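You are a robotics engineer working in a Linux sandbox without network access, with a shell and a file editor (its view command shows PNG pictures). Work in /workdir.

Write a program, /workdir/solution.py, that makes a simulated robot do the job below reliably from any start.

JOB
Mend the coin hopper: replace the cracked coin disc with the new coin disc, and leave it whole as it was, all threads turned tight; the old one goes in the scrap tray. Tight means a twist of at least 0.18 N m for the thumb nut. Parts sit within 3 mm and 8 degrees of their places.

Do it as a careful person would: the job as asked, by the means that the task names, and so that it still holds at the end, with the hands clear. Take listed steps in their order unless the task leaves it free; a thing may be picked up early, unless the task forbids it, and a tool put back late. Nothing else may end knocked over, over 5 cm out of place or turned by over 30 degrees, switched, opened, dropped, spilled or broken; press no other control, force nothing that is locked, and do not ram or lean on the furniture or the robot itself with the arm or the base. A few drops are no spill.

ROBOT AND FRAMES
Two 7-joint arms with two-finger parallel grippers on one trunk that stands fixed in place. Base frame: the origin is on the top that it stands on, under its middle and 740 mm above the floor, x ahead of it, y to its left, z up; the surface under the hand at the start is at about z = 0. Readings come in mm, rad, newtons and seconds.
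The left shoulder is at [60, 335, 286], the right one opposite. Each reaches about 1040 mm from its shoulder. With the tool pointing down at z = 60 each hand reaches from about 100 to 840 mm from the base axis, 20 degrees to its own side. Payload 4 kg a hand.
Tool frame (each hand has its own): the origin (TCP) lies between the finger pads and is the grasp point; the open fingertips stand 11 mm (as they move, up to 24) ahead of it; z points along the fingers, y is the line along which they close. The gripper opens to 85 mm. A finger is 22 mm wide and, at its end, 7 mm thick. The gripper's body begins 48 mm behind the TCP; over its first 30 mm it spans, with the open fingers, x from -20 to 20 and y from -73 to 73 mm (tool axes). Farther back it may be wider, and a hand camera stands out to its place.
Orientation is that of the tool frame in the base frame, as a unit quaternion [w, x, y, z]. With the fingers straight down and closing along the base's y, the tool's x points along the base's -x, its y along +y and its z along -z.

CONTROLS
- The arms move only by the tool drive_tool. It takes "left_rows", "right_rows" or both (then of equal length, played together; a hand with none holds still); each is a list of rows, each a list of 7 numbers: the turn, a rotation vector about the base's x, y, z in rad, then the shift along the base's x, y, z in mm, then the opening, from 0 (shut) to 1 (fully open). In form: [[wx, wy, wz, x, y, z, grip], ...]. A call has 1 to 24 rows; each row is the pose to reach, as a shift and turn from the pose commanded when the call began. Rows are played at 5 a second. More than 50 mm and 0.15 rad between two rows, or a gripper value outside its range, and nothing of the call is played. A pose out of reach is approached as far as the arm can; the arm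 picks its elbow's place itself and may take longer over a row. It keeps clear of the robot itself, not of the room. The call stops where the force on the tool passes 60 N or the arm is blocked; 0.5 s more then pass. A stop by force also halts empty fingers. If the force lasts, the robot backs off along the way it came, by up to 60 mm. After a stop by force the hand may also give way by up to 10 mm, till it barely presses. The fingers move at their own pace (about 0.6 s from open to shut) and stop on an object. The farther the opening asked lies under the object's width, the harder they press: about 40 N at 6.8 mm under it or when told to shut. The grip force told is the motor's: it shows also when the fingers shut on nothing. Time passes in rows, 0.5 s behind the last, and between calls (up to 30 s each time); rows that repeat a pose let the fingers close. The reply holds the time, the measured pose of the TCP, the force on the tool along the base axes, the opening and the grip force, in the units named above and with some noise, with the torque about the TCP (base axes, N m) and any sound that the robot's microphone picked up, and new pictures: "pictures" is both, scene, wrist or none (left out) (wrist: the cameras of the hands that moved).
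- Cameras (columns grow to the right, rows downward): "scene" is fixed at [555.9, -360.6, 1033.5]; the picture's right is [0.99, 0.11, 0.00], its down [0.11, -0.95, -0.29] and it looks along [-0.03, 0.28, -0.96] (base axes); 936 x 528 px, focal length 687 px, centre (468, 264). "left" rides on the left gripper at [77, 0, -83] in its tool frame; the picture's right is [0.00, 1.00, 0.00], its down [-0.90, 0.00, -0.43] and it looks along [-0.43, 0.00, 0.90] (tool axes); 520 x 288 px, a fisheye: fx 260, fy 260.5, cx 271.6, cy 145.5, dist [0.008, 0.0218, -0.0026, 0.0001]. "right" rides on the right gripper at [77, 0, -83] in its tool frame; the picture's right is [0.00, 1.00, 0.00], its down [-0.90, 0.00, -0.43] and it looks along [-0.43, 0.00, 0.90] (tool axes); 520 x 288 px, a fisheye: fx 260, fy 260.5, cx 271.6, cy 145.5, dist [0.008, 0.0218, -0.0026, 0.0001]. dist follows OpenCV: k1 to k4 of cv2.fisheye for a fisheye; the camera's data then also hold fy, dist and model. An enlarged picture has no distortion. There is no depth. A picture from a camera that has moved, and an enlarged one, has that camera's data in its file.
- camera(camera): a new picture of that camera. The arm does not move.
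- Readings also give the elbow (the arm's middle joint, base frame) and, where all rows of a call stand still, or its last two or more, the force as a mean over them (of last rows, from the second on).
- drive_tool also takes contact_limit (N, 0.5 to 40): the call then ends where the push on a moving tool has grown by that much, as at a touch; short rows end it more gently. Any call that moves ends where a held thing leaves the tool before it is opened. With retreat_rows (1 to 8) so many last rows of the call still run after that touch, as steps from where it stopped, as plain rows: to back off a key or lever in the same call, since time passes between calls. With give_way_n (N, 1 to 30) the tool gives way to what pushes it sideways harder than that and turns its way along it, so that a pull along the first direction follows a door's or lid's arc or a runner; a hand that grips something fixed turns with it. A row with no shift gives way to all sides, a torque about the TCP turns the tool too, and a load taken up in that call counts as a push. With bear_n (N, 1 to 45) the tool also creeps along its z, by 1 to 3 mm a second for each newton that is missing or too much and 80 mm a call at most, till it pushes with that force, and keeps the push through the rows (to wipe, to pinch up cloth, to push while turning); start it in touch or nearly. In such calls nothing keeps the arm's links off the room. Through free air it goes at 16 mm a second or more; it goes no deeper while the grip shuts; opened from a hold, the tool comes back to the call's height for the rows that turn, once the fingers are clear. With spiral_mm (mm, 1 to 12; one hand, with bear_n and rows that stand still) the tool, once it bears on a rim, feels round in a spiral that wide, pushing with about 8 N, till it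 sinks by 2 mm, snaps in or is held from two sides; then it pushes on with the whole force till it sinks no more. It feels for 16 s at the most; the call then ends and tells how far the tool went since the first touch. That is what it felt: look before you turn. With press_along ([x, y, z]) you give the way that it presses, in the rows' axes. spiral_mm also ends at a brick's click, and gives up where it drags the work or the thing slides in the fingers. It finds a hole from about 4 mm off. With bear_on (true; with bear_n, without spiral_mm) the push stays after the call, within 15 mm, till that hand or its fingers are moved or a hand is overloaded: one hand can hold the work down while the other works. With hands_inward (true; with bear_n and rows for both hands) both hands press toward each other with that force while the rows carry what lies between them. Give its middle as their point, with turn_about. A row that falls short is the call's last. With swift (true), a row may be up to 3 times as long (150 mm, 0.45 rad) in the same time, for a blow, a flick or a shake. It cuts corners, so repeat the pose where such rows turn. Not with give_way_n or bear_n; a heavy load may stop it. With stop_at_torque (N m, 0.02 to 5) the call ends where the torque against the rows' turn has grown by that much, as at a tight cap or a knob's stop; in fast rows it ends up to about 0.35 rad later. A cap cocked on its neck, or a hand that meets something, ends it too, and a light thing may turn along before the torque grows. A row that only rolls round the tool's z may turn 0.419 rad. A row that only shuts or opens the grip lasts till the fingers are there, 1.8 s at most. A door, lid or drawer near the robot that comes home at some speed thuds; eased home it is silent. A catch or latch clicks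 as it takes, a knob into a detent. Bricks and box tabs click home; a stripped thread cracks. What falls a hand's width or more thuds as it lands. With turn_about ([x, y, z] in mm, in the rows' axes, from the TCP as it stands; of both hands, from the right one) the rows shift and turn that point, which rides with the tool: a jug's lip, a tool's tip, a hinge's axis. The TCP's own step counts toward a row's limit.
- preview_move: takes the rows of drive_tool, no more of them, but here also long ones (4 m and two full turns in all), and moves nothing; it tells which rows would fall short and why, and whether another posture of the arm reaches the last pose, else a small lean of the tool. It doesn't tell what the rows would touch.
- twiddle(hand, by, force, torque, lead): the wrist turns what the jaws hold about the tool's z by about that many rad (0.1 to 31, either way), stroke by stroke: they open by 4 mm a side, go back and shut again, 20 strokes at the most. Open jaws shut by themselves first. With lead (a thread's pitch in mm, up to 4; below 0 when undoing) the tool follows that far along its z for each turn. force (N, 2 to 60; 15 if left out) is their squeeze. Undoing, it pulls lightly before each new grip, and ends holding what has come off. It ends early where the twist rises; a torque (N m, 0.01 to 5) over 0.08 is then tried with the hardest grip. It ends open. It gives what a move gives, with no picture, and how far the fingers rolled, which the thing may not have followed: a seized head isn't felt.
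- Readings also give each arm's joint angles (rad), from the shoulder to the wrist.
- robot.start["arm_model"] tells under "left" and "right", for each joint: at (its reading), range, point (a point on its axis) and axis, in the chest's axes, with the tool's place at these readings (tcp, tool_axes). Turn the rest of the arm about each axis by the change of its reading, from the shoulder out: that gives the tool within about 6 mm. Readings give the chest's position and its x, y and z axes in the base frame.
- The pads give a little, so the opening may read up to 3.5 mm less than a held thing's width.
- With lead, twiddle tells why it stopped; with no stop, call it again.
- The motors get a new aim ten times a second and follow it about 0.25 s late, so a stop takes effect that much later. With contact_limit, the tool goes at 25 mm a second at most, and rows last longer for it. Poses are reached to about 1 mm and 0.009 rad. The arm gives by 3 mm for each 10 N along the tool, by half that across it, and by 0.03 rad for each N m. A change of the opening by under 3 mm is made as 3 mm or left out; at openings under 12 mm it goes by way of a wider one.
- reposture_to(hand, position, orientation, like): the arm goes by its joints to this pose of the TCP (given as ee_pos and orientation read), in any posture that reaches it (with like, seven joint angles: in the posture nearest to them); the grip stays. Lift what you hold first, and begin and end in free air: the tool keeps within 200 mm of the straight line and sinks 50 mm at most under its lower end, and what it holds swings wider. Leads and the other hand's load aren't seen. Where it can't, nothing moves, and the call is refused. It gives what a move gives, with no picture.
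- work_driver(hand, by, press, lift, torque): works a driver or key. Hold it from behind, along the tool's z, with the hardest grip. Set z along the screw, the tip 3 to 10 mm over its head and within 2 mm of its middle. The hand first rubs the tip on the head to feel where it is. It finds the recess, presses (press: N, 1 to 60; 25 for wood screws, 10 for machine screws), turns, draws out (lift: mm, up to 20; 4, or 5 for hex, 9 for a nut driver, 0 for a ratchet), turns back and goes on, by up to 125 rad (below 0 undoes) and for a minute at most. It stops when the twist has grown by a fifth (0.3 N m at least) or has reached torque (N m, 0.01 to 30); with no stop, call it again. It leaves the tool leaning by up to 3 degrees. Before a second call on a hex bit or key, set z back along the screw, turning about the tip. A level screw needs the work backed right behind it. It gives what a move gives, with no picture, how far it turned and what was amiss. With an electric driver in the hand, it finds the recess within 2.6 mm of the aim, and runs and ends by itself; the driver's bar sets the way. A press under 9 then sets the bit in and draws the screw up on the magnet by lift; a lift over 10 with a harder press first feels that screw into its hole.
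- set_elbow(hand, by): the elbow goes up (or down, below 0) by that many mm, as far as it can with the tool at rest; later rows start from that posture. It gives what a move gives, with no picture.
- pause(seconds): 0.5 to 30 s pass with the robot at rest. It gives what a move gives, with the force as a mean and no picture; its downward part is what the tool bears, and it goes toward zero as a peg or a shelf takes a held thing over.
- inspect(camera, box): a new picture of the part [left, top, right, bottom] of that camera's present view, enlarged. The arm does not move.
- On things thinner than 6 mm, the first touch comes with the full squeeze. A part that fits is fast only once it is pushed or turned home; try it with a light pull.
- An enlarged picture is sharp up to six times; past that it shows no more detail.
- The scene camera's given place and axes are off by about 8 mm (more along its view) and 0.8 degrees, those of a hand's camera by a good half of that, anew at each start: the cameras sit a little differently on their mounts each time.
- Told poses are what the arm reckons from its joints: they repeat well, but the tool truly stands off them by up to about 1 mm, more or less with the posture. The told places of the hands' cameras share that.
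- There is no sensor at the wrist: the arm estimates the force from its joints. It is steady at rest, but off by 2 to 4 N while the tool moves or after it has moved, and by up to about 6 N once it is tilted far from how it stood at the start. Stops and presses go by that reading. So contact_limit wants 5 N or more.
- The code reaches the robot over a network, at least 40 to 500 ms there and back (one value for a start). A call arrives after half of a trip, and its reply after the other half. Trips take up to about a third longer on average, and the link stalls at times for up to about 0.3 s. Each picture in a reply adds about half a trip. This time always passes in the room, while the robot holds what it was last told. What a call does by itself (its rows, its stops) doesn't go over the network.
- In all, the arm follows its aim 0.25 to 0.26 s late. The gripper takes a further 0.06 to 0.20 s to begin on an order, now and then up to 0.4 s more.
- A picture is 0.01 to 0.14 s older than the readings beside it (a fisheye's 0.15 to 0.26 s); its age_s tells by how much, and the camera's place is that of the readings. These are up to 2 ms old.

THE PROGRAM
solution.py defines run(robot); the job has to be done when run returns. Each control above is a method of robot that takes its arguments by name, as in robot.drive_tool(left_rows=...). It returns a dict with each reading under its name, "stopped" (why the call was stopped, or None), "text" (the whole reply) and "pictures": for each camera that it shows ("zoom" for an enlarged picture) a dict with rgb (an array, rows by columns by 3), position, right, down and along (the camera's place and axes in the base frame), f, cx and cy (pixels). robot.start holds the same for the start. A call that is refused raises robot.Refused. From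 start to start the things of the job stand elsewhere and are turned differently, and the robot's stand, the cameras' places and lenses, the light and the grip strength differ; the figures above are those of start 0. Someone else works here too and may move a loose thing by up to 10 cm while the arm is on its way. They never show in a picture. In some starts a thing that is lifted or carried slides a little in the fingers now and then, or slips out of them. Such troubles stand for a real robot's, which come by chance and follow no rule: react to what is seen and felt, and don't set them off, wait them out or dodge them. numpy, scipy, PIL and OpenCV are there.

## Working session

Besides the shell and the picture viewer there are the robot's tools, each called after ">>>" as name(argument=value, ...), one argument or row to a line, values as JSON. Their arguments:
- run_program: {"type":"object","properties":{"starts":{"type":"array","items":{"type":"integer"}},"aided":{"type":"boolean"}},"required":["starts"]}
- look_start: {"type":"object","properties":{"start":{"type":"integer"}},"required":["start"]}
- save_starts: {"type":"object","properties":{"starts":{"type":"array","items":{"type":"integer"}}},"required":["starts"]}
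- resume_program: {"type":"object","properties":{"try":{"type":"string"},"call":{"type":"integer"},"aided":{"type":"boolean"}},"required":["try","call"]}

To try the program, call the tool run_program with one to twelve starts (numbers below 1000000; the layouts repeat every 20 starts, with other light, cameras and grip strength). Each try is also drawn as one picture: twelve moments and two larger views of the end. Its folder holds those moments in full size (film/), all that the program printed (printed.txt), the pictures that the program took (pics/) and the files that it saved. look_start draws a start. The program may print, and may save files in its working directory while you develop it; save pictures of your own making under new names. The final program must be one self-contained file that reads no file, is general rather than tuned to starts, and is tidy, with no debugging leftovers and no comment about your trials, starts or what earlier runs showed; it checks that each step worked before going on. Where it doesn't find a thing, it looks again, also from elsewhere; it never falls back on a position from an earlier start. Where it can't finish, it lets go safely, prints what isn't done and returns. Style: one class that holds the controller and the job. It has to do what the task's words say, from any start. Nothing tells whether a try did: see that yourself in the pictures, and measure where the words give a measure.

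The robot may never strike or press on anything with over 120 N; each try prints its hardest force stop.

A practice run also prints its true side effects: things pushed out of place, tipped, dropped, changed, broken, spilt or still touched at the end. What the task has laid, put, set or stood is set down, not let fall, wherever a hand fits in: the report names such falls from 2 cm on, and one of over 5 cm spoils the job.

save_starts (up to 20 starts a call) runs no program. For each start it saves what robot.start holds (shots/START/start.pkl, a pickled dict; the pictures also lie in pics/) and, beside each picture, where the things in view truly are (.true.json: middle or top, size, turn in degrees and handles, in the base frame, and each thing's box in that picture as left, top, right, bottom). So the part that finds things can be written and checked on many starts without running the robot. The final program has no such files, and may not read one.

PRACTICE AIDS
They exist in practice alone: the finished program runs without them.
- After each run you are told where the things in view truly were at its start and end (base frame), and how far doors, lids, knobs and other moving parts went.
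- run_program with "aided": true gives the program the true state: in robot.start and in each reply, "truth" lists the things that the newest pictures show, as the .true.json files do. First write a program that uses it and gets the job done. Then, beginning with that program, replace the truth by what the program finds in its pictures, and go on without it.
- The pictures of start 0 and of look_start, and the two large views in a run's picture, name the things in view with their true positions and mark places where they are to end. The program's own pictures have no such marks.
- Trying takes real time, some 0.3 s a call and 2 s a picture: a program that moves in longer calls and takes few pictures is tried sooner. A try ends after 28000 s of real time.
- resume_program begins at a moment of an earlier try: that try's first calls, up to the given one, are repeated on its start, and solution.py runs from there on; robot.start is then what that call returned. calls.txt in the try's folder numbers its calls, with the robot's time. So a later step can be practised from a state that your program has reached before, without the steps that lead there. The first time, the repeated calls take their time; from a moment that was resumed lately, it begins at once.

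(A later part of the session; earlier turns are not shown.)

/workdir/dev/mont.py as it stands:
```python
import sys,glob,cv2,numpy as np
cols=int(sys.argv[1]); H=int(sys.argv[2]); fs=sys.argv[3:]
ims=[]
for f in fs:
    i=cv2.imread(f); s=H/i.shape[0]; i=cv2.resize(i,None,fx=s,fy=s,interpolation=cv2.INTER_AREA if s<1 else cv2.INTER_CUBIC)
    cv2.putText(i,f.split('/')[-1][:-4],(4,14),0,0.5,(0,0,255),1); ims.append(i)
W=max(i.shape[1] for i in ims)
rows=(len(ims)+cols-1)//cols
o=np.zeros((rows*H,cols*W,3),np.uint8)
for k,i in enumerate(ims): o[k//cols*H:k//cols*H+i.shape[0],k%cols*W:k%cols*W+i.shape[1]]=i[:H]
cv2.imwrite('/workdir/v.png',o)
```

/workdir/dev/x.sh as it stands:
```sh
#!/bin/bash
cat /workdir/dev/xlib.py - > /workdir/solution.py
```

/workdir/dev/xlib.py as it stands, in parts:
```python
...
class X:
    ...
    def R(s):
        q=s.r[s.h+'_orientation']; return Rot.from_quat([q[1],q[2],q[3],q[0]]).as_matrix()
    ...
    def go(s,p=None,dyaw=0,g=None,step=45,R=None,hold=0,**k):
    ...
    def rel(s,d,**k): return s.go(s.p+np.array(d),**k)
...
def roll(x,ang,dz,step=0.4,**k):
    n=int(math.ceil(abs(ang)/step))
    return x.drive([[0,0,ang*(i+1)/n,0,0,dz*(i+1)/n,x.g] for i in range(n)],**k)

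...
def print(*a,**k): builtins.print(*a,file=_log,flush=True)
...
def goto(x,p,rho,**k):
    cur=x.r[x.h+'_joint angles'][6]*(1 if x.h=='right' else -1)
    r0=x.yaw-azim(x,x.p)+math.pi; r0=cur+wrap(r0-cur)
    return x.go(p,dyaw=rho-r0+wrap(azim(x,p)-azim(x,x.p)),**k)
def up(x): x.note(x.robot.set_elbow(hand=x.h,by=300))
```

View /workdir/v.png

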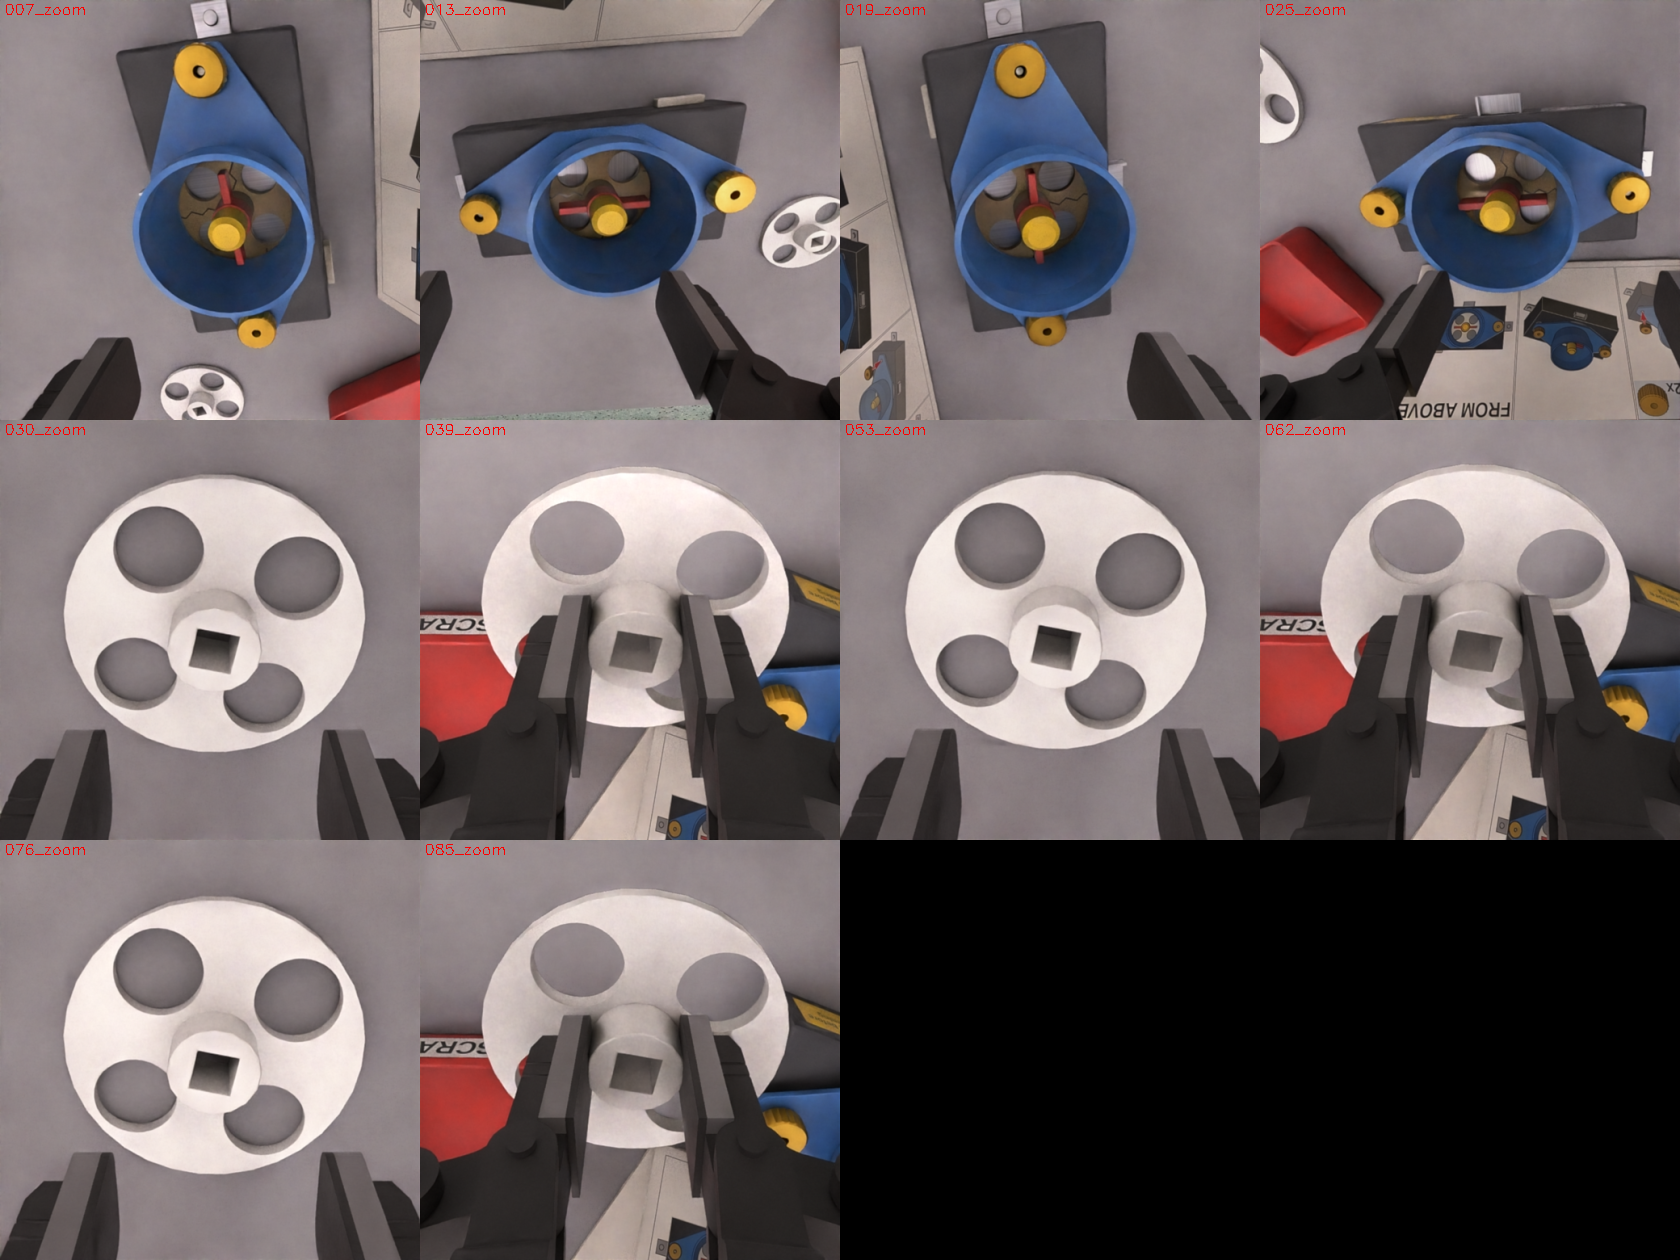

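```bash
cd /workdir && python3 dev/mont.py 5 380 runs/008_start0/pics/*zoom.png runs/009_start0/pics/*zoom.png
```

```text
(no output)
```

View /workdir/v.png

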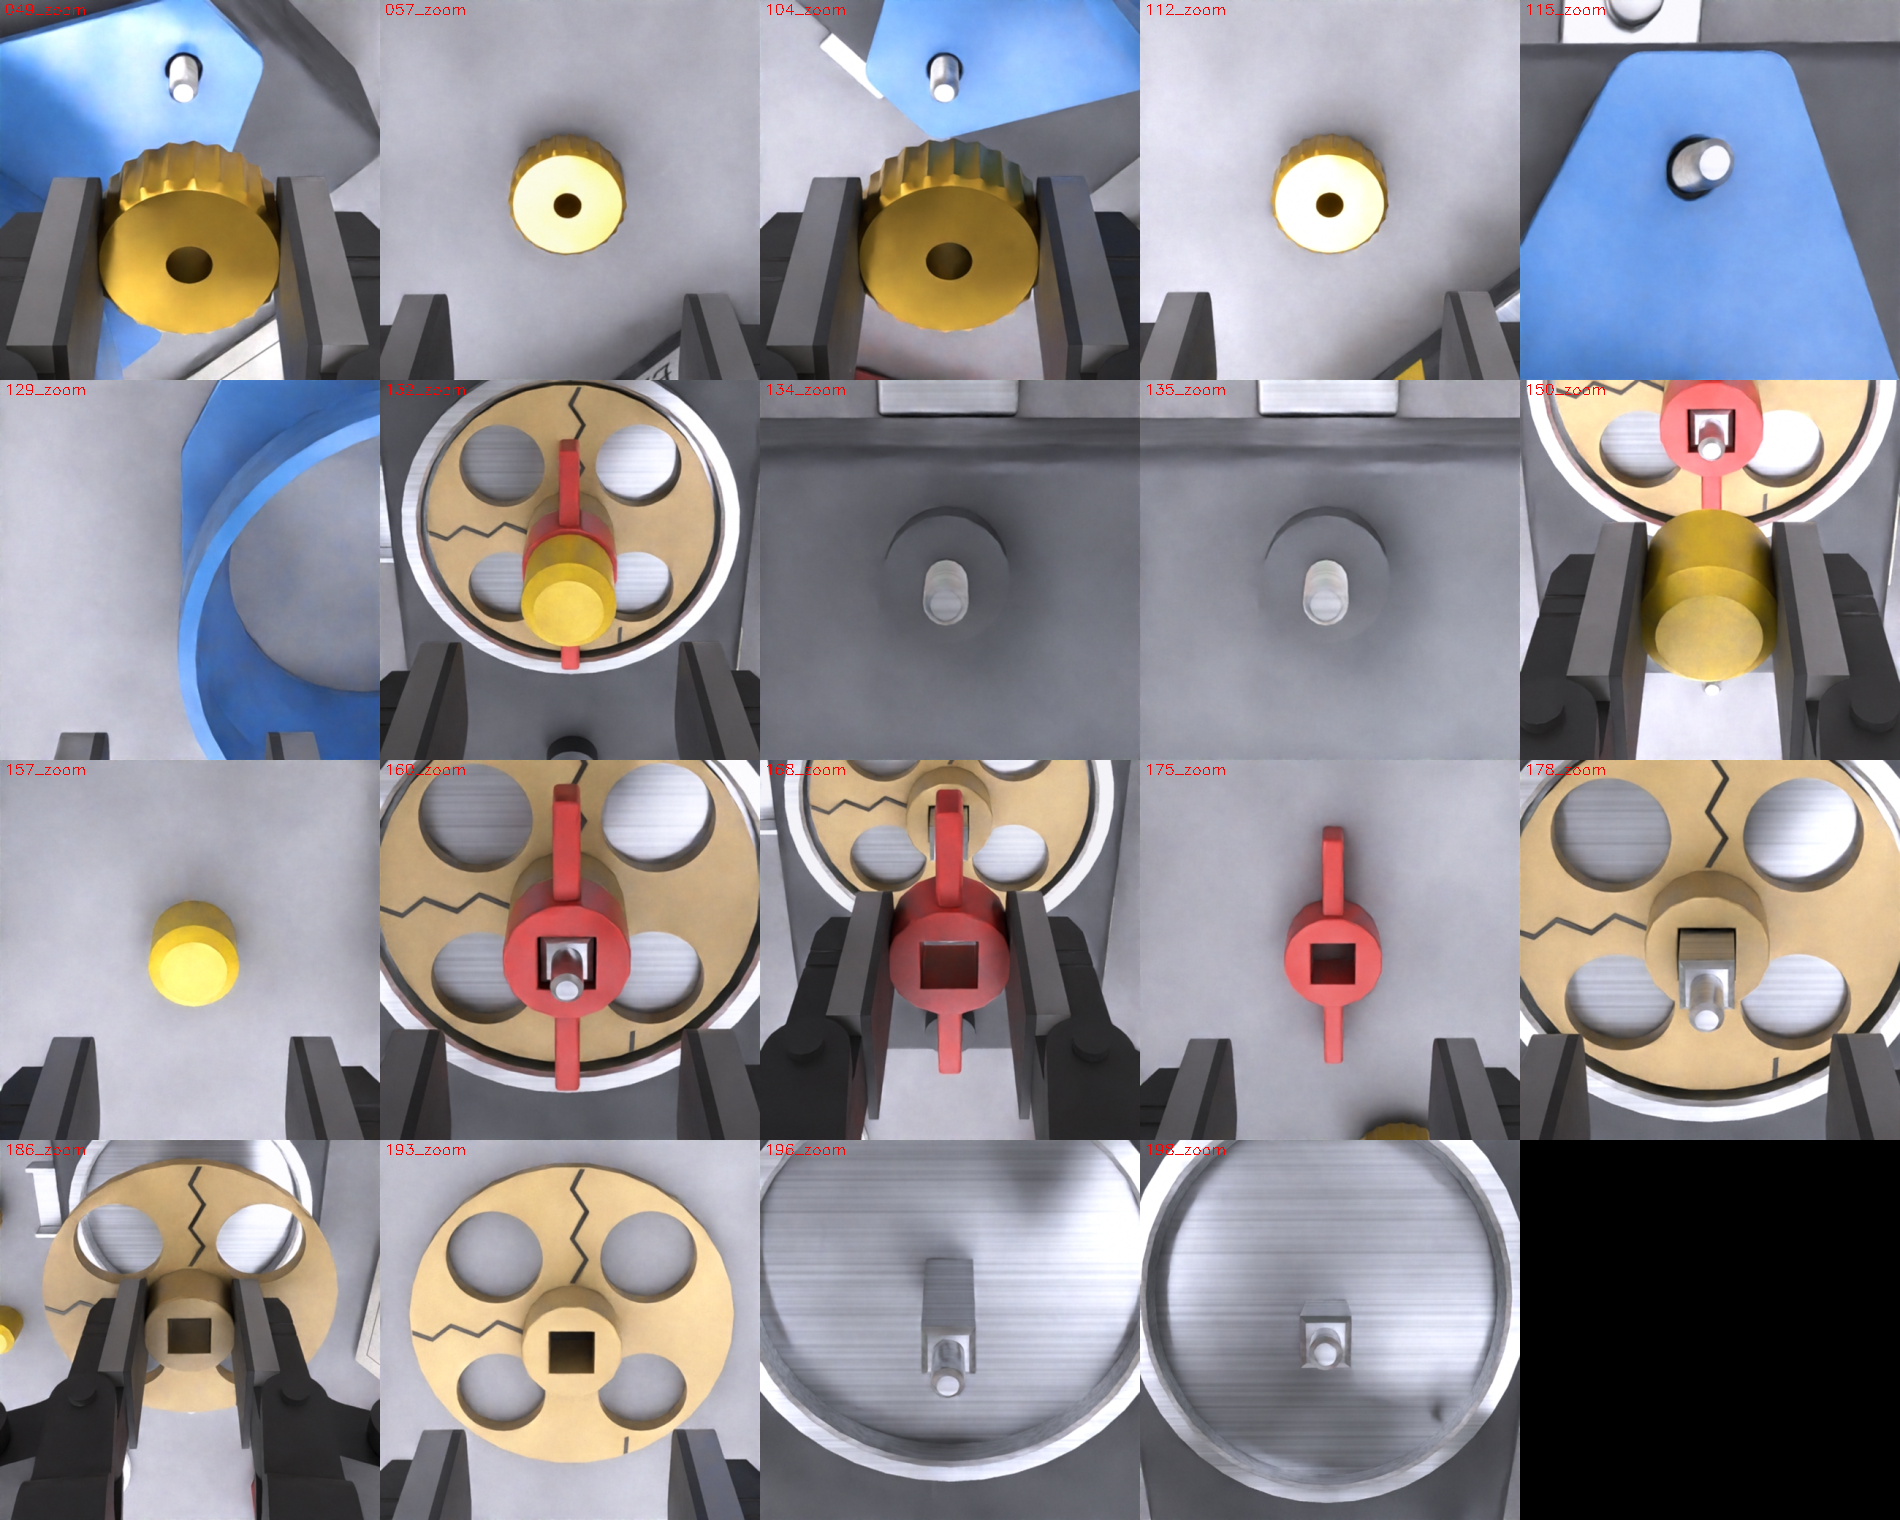

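```bash
cd /workdir && ls runs/008_start0 runs/002_start6 runs/012_start28; sed -n 1,40p runs/008_start0/calls.txt | cut -c1-220; grep -il elbow runs/*/printed.txt runs/*/log.txt; cat runs/002_start6/printed.txt | cut -c1-260 | head -60
```

```text
runs/002_start6:
calls.txt
film
film.png
pics
printed.txt
solution.py

runs/008_start0:
calls.txt
film
film.png
pics
printed.txt
solution.py

runs/012_start28:
calls.txt
film
film.png
log.txt
pics
printed.txt
solution.py
1 3.6 s drive_tool
2 8.6 s drive_tool
3 9.7 s drive_tool
4 10.7 s drive_tool
5 12.0 s drive_tool
6 17.4 s drive_tool
7 19.0 s drive_tool
8 24.1 s drive_tool
9 25.7 s drive_tool
10 30.8 s drive_tool
11 31.9 s drive_tool
12 37.2 s drive_tool
13 38.9 s drive_tool
14 44.1 s drive_tool
15 45.3 s drive_tool
16 50.5 s drive_tool
17 52.2 s drive_tool
18 57.5 s drive_tool
19 58.6 s drive_tool
20 64.0 s drive_tool
21 65.5 s drive_tool
22 70.8 s drive_tool
23 71.8 s drive_tool
24 77.0 s drive_tool
25 78.7 s drive_tool
26 83.9 s drive_tool
27 85.2 s drive_tool
28 86.1 s drive_tool
29 87.1 s drive_tool
30 92.4 s drive_tool
31 94.0 s drive_tool
32 99.2 s drive_tool
33 100.4 s drive_tool
34 101.4 s drive_tool
35 101.6 s inspect
36 102.5 s drive_tool
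37 104.5 s drive_tool
38 105.7 s drive_tool
39 107.1 s drive_tool
40 108.2 s drive_tool
runs/002_start6/printed.txt
runs/008_start0/printed.txt
runs/008_start14/printed.txt
runs/009_start0/printed.txt
dict_keys(['stopped', 'text', 't', 'left_ee_pos', 'left_orientation', 'left_wrist_force', 'left_torque', 'left_grip_width', 'left_grasp_force', 'left_joint angles', 'left_elbow', 'right_ee_pos', 'right_orientation', 'right_wrist_force', 'right_torque', 'right_
[{'name': 'coin disc', 'centre': [214.0, -79.0, 10.0], 'size': [83.0, 83.0, 19.0], 'yaw': 80.0, 'tilt': 0, 'foot_top_z': [0.0, 19.0]}, {'name': 'stirrer', 'centre': [230.0, 150.0, 72.0], 'size': [62.0, 24.0, 14.0], 'yaw': -90.0, 'tilt': 0, 'foot_top_z': [65.0,
{'position': array([ -70.2,    9.4, 1031.7]), 'right': array([ 0.0832, -0.9965,  0.    ]), 'down': array([-0.9299, -0.0776, -0.3596]), 'along': array([ 0.3583,  0.0299, -0.9331]), 'f': 3619.7, 'cx': 1717.6, 'cy': 1020.8, 'age_s': 0.02, 'rgb': (528, 936, 3)}
{'position': array([ -70.2,    9.4, 1031.7]), 'right': array([ 0.0832, -0.9965,  0.    ]), 'down': array([-0.9299, -0.0776, -0.3596]), 'along': array([ 0.3583,  0.0299, -0.9331]), 'f': 2961.6, 'cx': 818.4, 'cy': 835.2, 'age_s': 0.017, 'rgb': (528, 936, 3)}
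{'position': array([ -70.2,    9.4, 1031.7]), 'right': array([ 0.0832, -0.9965,  0.    ]), 'down': array([-0.9299, -0.0776, -0.3596]), 'along': array([ 0.3583,  0.0299, -0.9331]), 'f': 3619.7, 'cx': 1600.3, 'cy': 492.8, 'age_s': 0.037, 'rgb': (528, 936, 3)}
{'position': array([ -70.2,    9.4, 1031.7]), 'right': array([ 0.0832, -0.9965,  0.    ]), 'down': array([-0.9299, -0.0776, -0.3596]), 'along': array([ 0.3583,  0.0299, -0.9331]), 'f': 3619.7, 'cx': 808.3, 'cy': 492.8, 'age_s': 0.024, 'rgb': (528, 936, 3)}
{'position': array([ -70.2,    9.4, 1031.7]), 'right': array([ 0.0832, -0.9965,  0.    ]), 'down': array([-0.9299, -0.0776, -0.3596]), 'along': array([ 0.3583,  0.0299, -0.9331]), 'f': 3257.7, 'cx': 932.6, 'cy': 73.9, 'age_s': 0.045, 'rgb': (528, 936, 3)}
{'position': array([ -70.2,    9.4, 1031.7]), 'right': array([ 0.0832, -0.9965,  0.    ]), 'down': array([-0.9299, -0.0776, -0.3596]), 'along': array([ 0.3583,  0.0299, -0.9331]), 'f': 4653.9, 'cx': 113.5, 'cy': -233.8, 'age_s': 0.042, 'rgb': (528, 936, 3)}
7.54 times; it has an f, cx and cy of its own
```

```bash
cd /workdir && python3 - <<'E'
import pickle,json,numpy as np
for s in range(20):
    d=pickle.load(open(f'shots/{s}/start.pkl','rb'))
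    T={t['name']:t for t in json.load(open(f'shots/{s}/pics/000_scene.true.json'))['things']}
    L=T.get('coin hopper leaflet',{})
    c=d['pictures']['scene']
    print(s,'L',d['left_ee_pos'],'R',d['right_ee_pos'],'leaf',L.get('centre'),L.get('yaw'),'cam',c['position'],round(c['f']),d['chest position'])
E
```

```text
0 L [419.0, 190.0, 325.0] R [427.0, -170.7, 285.2] leaf [409.0, 181.0, 133.0] -2.0 cam [ 555.9 -360.6 1033.5] 687 [-0.1, -0.0, 286.0]
1 L [343.6, 153.6, 388.4] R [415.9, -194.6, 290.2] leaf [455.0, 282.0, 133.0] -15.0 cam [ 340.6 -220.9  989.4] 725 [0.0, 0.1, 285.6]
2 L [438.6, 136.2, 337.9] R [488.7, -237.1, 310.1] leaf [418.0, 174.0, 133.0] -4.0 cam [ -46.3 -318.8  809. ] 696 [-0.0, -0.0, 286.0]
3 L [427.0, 170.1, 302.9] R [437.3, -142.8, 299.9] leaf [711.0, -293.0, 133.0] 175.0 cam [ 512.2  331.8 1057.9] 725 [-0.1, -0.0, 285.8]
4 L [344.7, 150.3, 392.1] R [417.7, -191.6, 383.3] leaf [289.0, 172.0, 133.0] -1.0 cam [-113.3 -406.9  860. ] 725 [0.1, 0.0, 285.9]
5 L [431.6, 159.4, 326.7] R [407.3, -214.7, 350.0] leaf [426.0, 203.0, 133.0] 14.0 cam [  98.4 -726.8  655.5] 725 [-0.2, 0.0, 285.7]
6 L [467.1, 336.2, 365.8] R [458.2, -42.7, 361.3] leaf [417.0, 228.0, 133.0] -86.0 cam [ -70.2    9.4 1031.7] 617 [0.0, -0.2, 285.8]
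7 L [459.3, -20.0, 393.3] R [482.4, -552.7, 314.2] leaf [484.0, -10.0, 133.0] -89.0 cam [ -40.3 -176.4 1074.8] 553 [-0.1, -0.2, 285.8]
8 L [436.7, 144.1, 309.3] R [458.3, -292.0, 334.8] leaf [428.0, 274.0, 133.0] 10.0 cam [ 481.  -295.2 1006.9] 519 [0.1, 0.0, 285.7]
9 L [398.4, 478.5, 385.8] R [375.8, -4.6, 356.1] leaf [488.0, 287.0, 133.0] -92.0 cam [-131.3   13.5 1088.9] 725 [-0.0, -0.0, 285.8]
10 L [430.1, 164.9, 318.5] R [472.7, -268.1, 298.8] leaf [464.0, 249.0, 133.0] -7.0 cam [ 469.7 -251.3 1008.1] 684 [0.1, -0.1, 285.9]
11 L [358.9, 111.5, 388.4] R [417.3, -193.6, 353.0] leaf [510.0, 263.0, 133.0] 13.0 cam [ 722.4 -379.4  967. ] 550 [-0.0, 0.2, 285.7]
12 L [432.8, 154.8, 350.7] R [476.9, -261.0, 334.4] leaf [466.0, 256.0, 133.0] 0.0 cam [ 579.1 -270.5  980.3] 534 [0.2, -0.0, 285.8]
13 L [541.8, 39.9, 297.3] R [431.1, -330.6, 301.4] leaf [468.0, 68.0, 133.0] -82.0 cam [ -22.  -289.3 1006.1] 458 [0.1, 0.1, 285.8]
14 L [427.9, 168.3, 330.3] R [414.0, -200.8, 385.8] leaf [481.0, 260.0, 133.0] -4.0 cam [ 600.6 -275.  1013. ] 580 [0.2, -0.0, 286.0]
15 L [416.1, 469.1, 283.7] R [375.6, -20.6, 370.8] leaf [503.0, 10.0, 133.0] -142.0 cam [ -96.1  291.1 1014.5] 719 [-0.0, 0.0, 285.9]
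16 L [434.9, 149.6, 326.5] R [486.5, -242.4, 304.6] leaf [391.0, 205.0, 133.0] 5.0 cam [1107.2 -346.4  740. ] 629 [-0.1, 0.1, 285.8]
17 L [363.6, 96.5, 387.8] R [423.4, -180.1, 352.2] leaf [406.0, 244.0, 133.0] 15.0 cam [ 790.4 -336.4 1302.1] 725 [0.1, 0.0, 285.9]
18 L [414.2, 199.8, 310.6] R [414.2, -200.2, 328.9] leaf [461.0, 308.0, 133.0] -2.0 cam [ 636.8 -274.2 1027.7] 541 [0.0, 0.1, 285.8]
19 L [462.3, 481.1, 356.5] R [375.6, 21.5, 362.2] leaf [563.0, 190.0, 133.0] -89.0 cam [ -19.7   83.4 1127.7] 689 [-0.2, -0.0, 286.0]
```

```bash
mkdir -p /workdir/dev && cd /workdir && cat > dev/ov.py <<'E'
import pickle,json,numpy as np,cv2
from scipy.spatial.transform import Rotation as Rot
def load(s): return pickle.load(open(f'/workdir/shots/{s}/start.pkl','rb'))
def proj(c,P):
    d=np.atleast_2d(P)-c['position']; z=d@c['along']
    return np.c_[c['cx']+c['f']*(d@c['right'])/z,c['cy']+c['f']*(d@c['down'])/z],z
def box(img,c,lo,hi,R=np.eye(3),p=np.zeros(3),k=1,col=(0,255,0)):
    C=np.array([[x,y,z] for x in (lo[0],hi[0]) for y in (lo[1],hi[1]) for z in (lo[2],hi[2])],float)@R.T+p
    uv,z=proj(c,C); uv=uv*k
    for i in range(8):
        for j in (1,2,4):
            if not i&j and z[i]>0 and z[i|j]>0: cv2.line(img,tuple(uv[i].astype(int)),tuple(uv[i|j].astype(int)),col,1,cv2.LINE_AA)
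E
python3 - <<'E'
import sys; sys.path.insert(0,'/workdir/dev')
from ov import *
out=[]
for s,h in ((2,'right'),(2,'left'),(4,'left'),(5,'right'),(16,'right'),(6,'right'),(14,'right'),(11,'right')):
    d=load(s); c=d['pictures']['scene']; k=3
    img=cv2.resize(c['rgb'][...,::-1],None,fx=k,fy=k,interpolation=cv2.INTER_CUBIC)
    p=np.array(d[h+'_ee_pos']); q=d[h+'_orientation']; R=Rot.from_quat([*q[1:],q[0]]).as_matrix()
    box(img,c,(-20,-73,-78),(20,73,11),R,p,k); box(img,c,(60,-22,-125),(110,22,-75),R,p,k,(0,0,255)); box(img,c,(0,-48,-195),(85,48,-140),R,p,k,(255,0,0)); box(img,c,(-42,-42,-310),(42,42,-78),R,p,k,(0,255,255))
    u,v=proj(c,p+R@[20,0,-90])[0][0]*k
    img=cv2.copyMakeBorder(img,400,400,400,400,cv2.BORDER_CONSTANT)
    out.append(cv2.resize(img[int(v)+50:int(v)+750,int(u)+50:int(u)+750],(470,470),interpolation=cv2.INTER_AREA))
o2=[]
for s in (7,8,10,13,15,19,16,3):
    d=load(s); c=d['pictures']['scene']; k=2
    img=cv2.resize(c['rgb'][...,::-1],None,fx=k,fy=k,interpolation=cv2.INTER_CUBIC)
    box(img,c,(-45,-45,0),(45,45,50),k=k); box(img,c,(-70,-25,50),(70,25,110),k=k,col=(0,0,255)); box(img,c,(-15,-15,110),(15,15,700),k=k,col=(0,255,255))
    u,v=proj(c,[0,0,200])[0][0]*k
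    img=cv2.copyMakeBorder(img,400,400,400,400,cv2.BORDER_CONSTANT)
    o2.append(cv2.resize(img[int(v)+50:int(v)+750,int(u)+50:int(u)+750],(470,470),interpolation=cv2.INTER_AREA))
cv2.imwrite('/workdir/v.png',np.vstack([np.hstack(out[:4]),np.hstack(out[4:]),np.hstack(o2[:4]),np.hstack(o2[4:])]))
E
```

```text
(no output)
```

View /workdir/v.png

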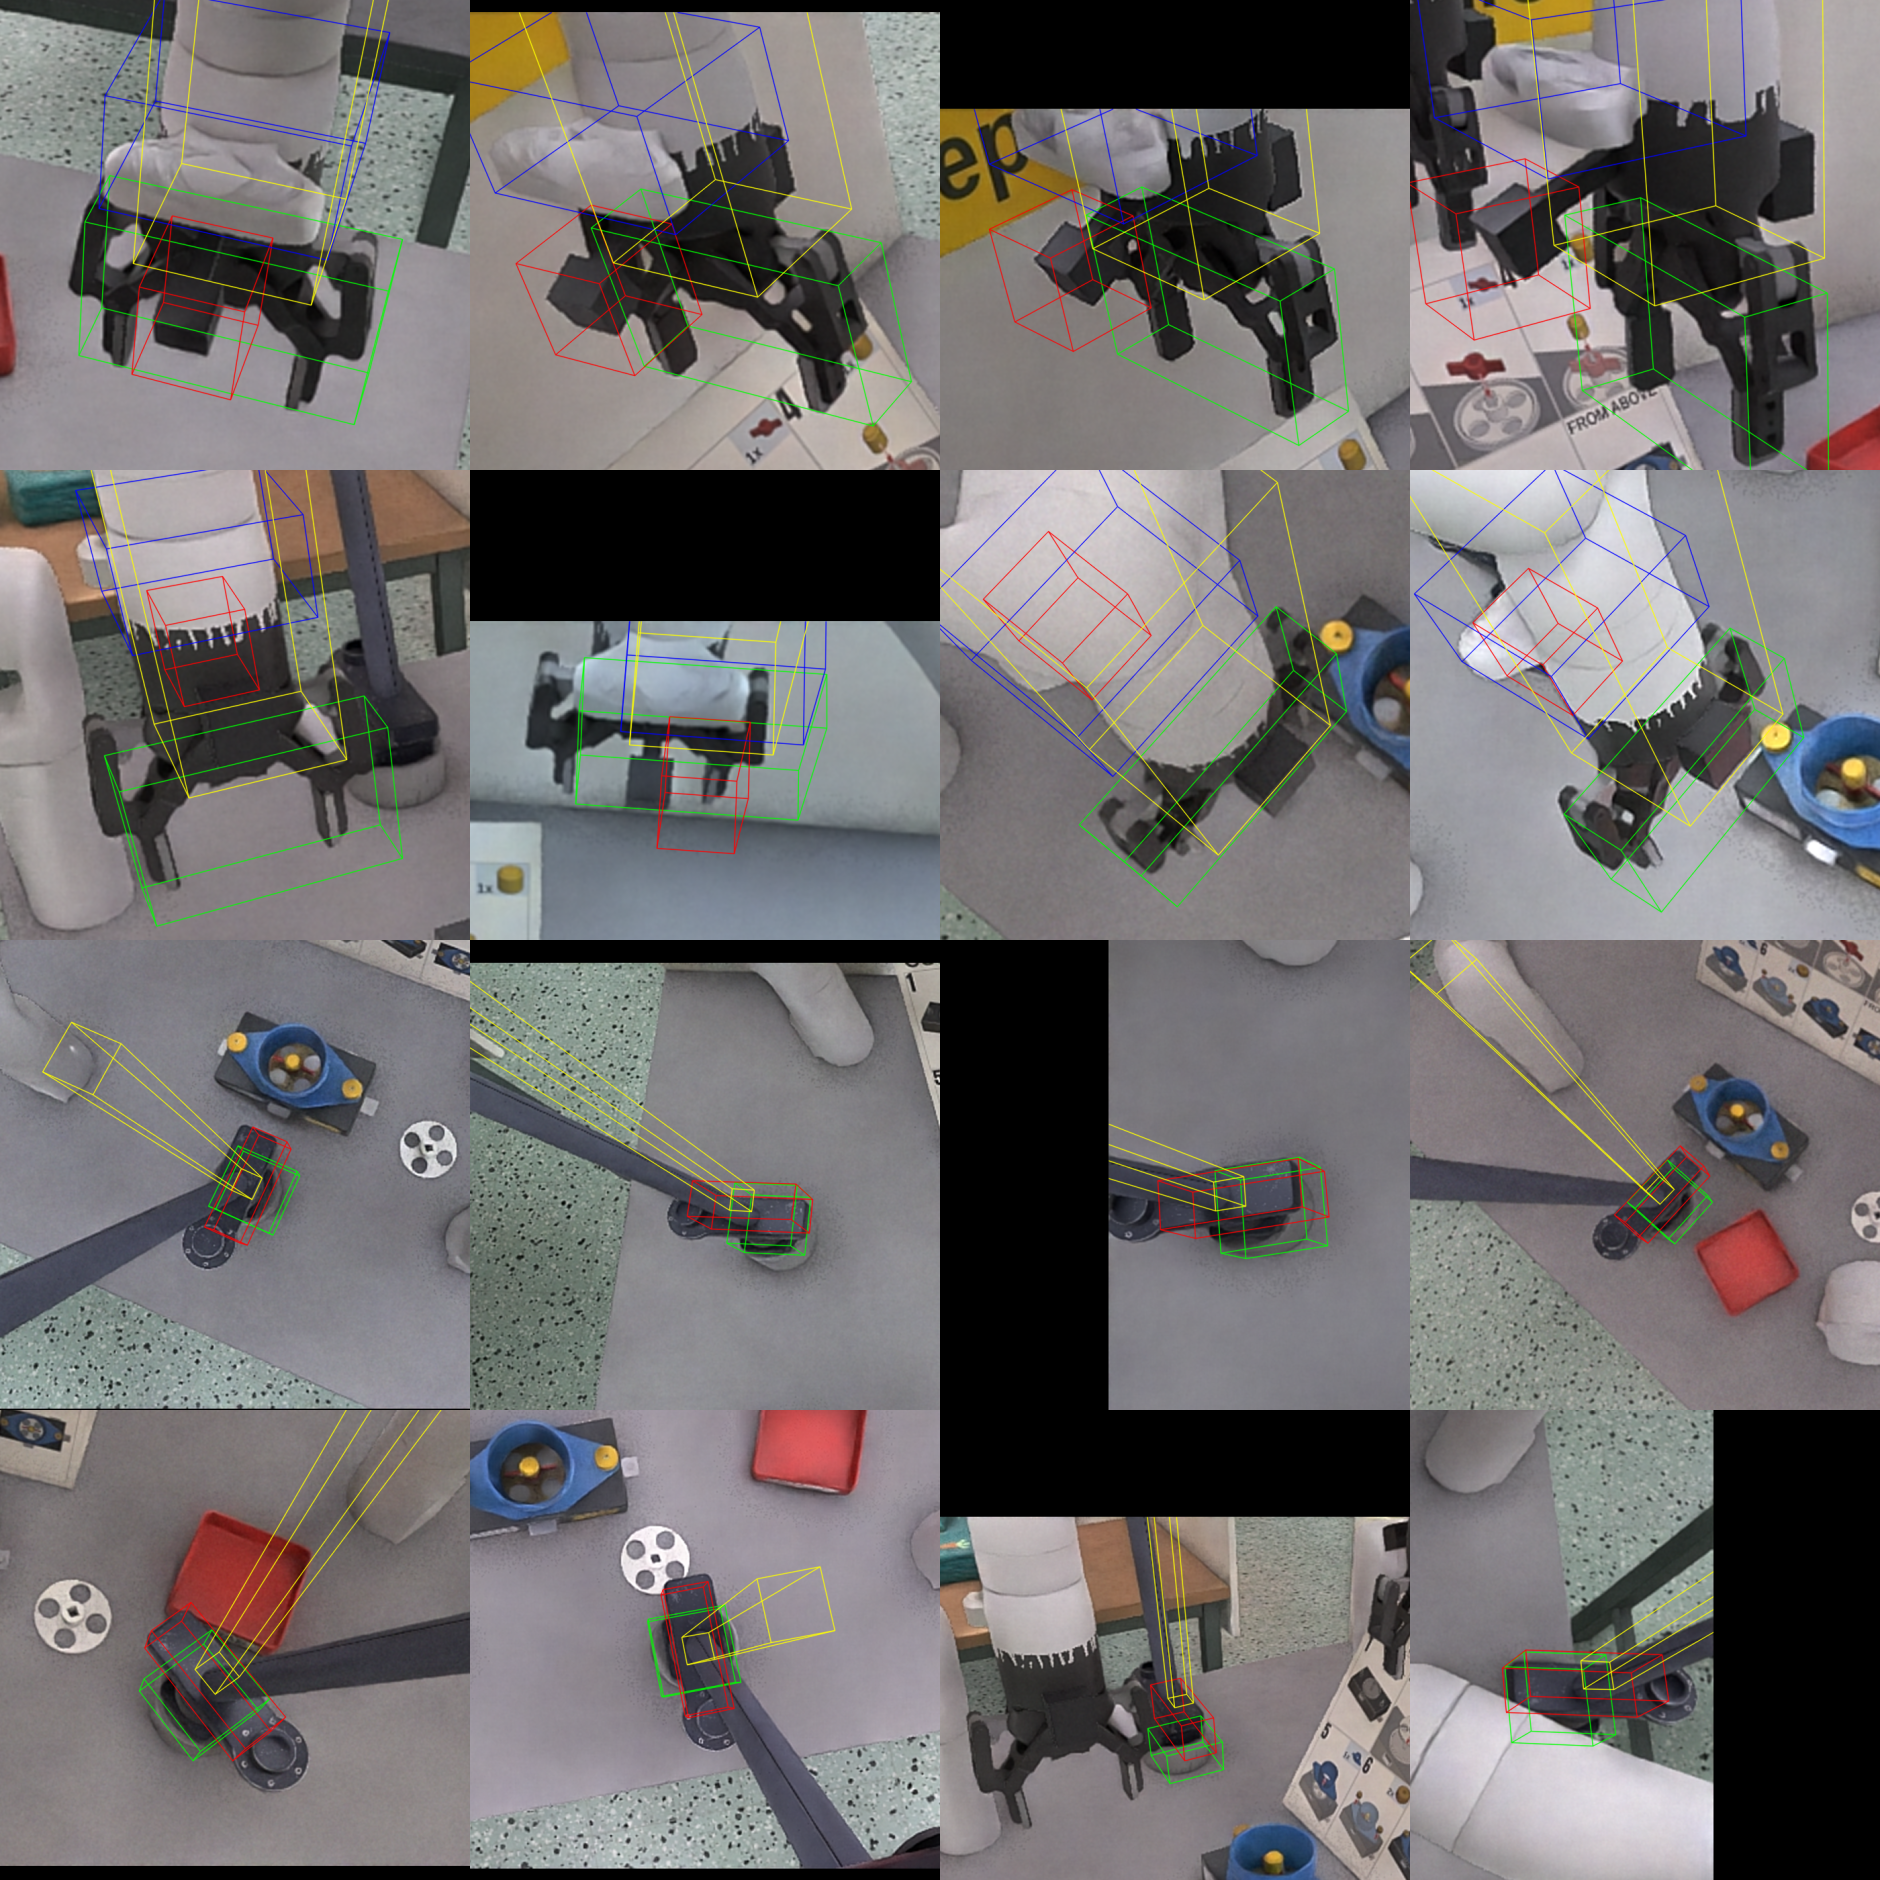

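```bash
cd /workdir && dev/x.sh <<'E'
def swivel(x):
    S=np.array([60,335 if x.h=='left' else -335,286.]); W=x.p-310*x.R[:,2]; E=np.array(x.r[x.h+'_elbow'])
    a=(W-S)/np.linalg.norm(W-S); u=np.array([0,0,1.])-a*a[2]; u/=np.linalg.norm(u); v=np.cross(a,u)
    return math.degrees(math.atan2((E-S)@v,(E-S)@u))
def rep(x,tag): print(tag,'t %.1f'%x.r['t'],x.p,'sw %.0f'%swivel(x),np.array(x.r[x.h+'_joint angles']),(x.r['stopped'] or '')[:50])
def run(robot):
    l=X(robot,'left'); l.go([*l.p[:2],390]); l.go([340,290,390]); rep(l,'left')
    x=X(robot); x.go([*x.p[:2],250]); rep(x,'start')
    for d in (480,280,700):
        P=[60+d*math.cos(0.15),-335+d*math.sin(0.15),120]
        goto(x,P,0); rep(x,'goto'); up(x); rep(x,'up')
        for ang in (1.0,0.8,0.6,0.4,-2.8,-1.0,-0.8,-0.6,-0.4,5.6,-5.6,5.6,-2.8):
            roll(x,ang,0); rep(x,'roll %.1f'%ang)
        up(x); rep(x,'up')
        for ang in (2.1,-4.2,4.2,-4.2,4.2,-2.1):
            roll(x,ang,0); rep(x,'roll %.1f'%ang)
    for rho in (0,1.5,2.5,-2.5):
        goto(x,[500,-250,150],rho); rep(x,'goto rho %.1f'%rho); up(x); rep(x,'up')
        goto(x,[400,-20,150],rho); rep(x,' a'); x.rel([0,0,-20]); rep(x,' dn'); x.rel([0,0,60]); rep(x,' up'); goto(x,[350,-380,150],rho); rep(x,' b'); goto(x,[700,-200,150],rho); rep(x,' c')
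    r=robot.preview_move(right_rows=[[0,0,0,-650,200,0,1]]); print({k:v for k,v in r.items() if k!='pictures'})
    r=robot.preview_move(right_rows=[[0,0,0,-360,490,240,1]]); print({k:v for k,v in r.items() if k!='pictures'})
    r=robot.preview_move(right_rows=[[0,0,0,-50,0,0,1]]); print({k:v for k,v in r.items() if k!='pictures'})
E
```

```text
(no output)
```

>>> run_program(
  starts=[0],
  aided=true,
)

```text
start 0: the program ran to its end; ended at 247 s after 101 calls; force stops 0; side effects: none; picture: runs/013_start0/film.png
truly, at the start (base frame, mm): coin disc middle [713.0, -104.0, 10.0], turned 101.0 degrees; stirrer middle [500.0, -20.0, 72.0], turned 0.0 degrees; hopper bowl middle [500.0, -20.0, 81.0], turned 0.0 degrees; spindle cap middle [500.0, -20.0, 89.0], turned 0.0 degrees; thumb nut middle [412.0, -20.0, 67.0], turned 0.0 degrees; thumb nut middle [588.0, -20.0, 67.0], turned 0.0 degrees; cracked coin disc middle [500.0, -20.0, 56.0], turned 0.0 degrees; scrap top [757.0, 100.0, 4.0], turned 23.0 degrees; coin hopper leaflet middle [409.0, 181.0, 133.0], turned -2.0 degrees
truly, at the end (base frame, mm): coin disc middle [713.0, -104.0, 10.0], turned 101.0 degrees; stirrer middle [500.0, -20.0, 72.0], turned 0.0 degrees; hopper bowl middle [500.0, -20.0, 81.0], turned 0.0 degrees; spindle cap middle [500.0, -20.0, 89.0], turned 0.0 degrees; thumb nut middle [412.0, -20.0, 67.0], turned 0.0 degrees; thumb nut middle [588.0, -20.0, 67.0], turned 0.0 degrees; cracked coin disc middle [500.0, -20.0, 56.0], turned 0.0 degrees; scrap top [757.0, 100.0, 4.0], turned 23.0 degrees; scrap tray middle [757.0, 100.0, 18.0], turned 23.0 degrees; coin hopper leaflet middle [409.0, 181.0, 133.0], turned -2.0 degrees
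```

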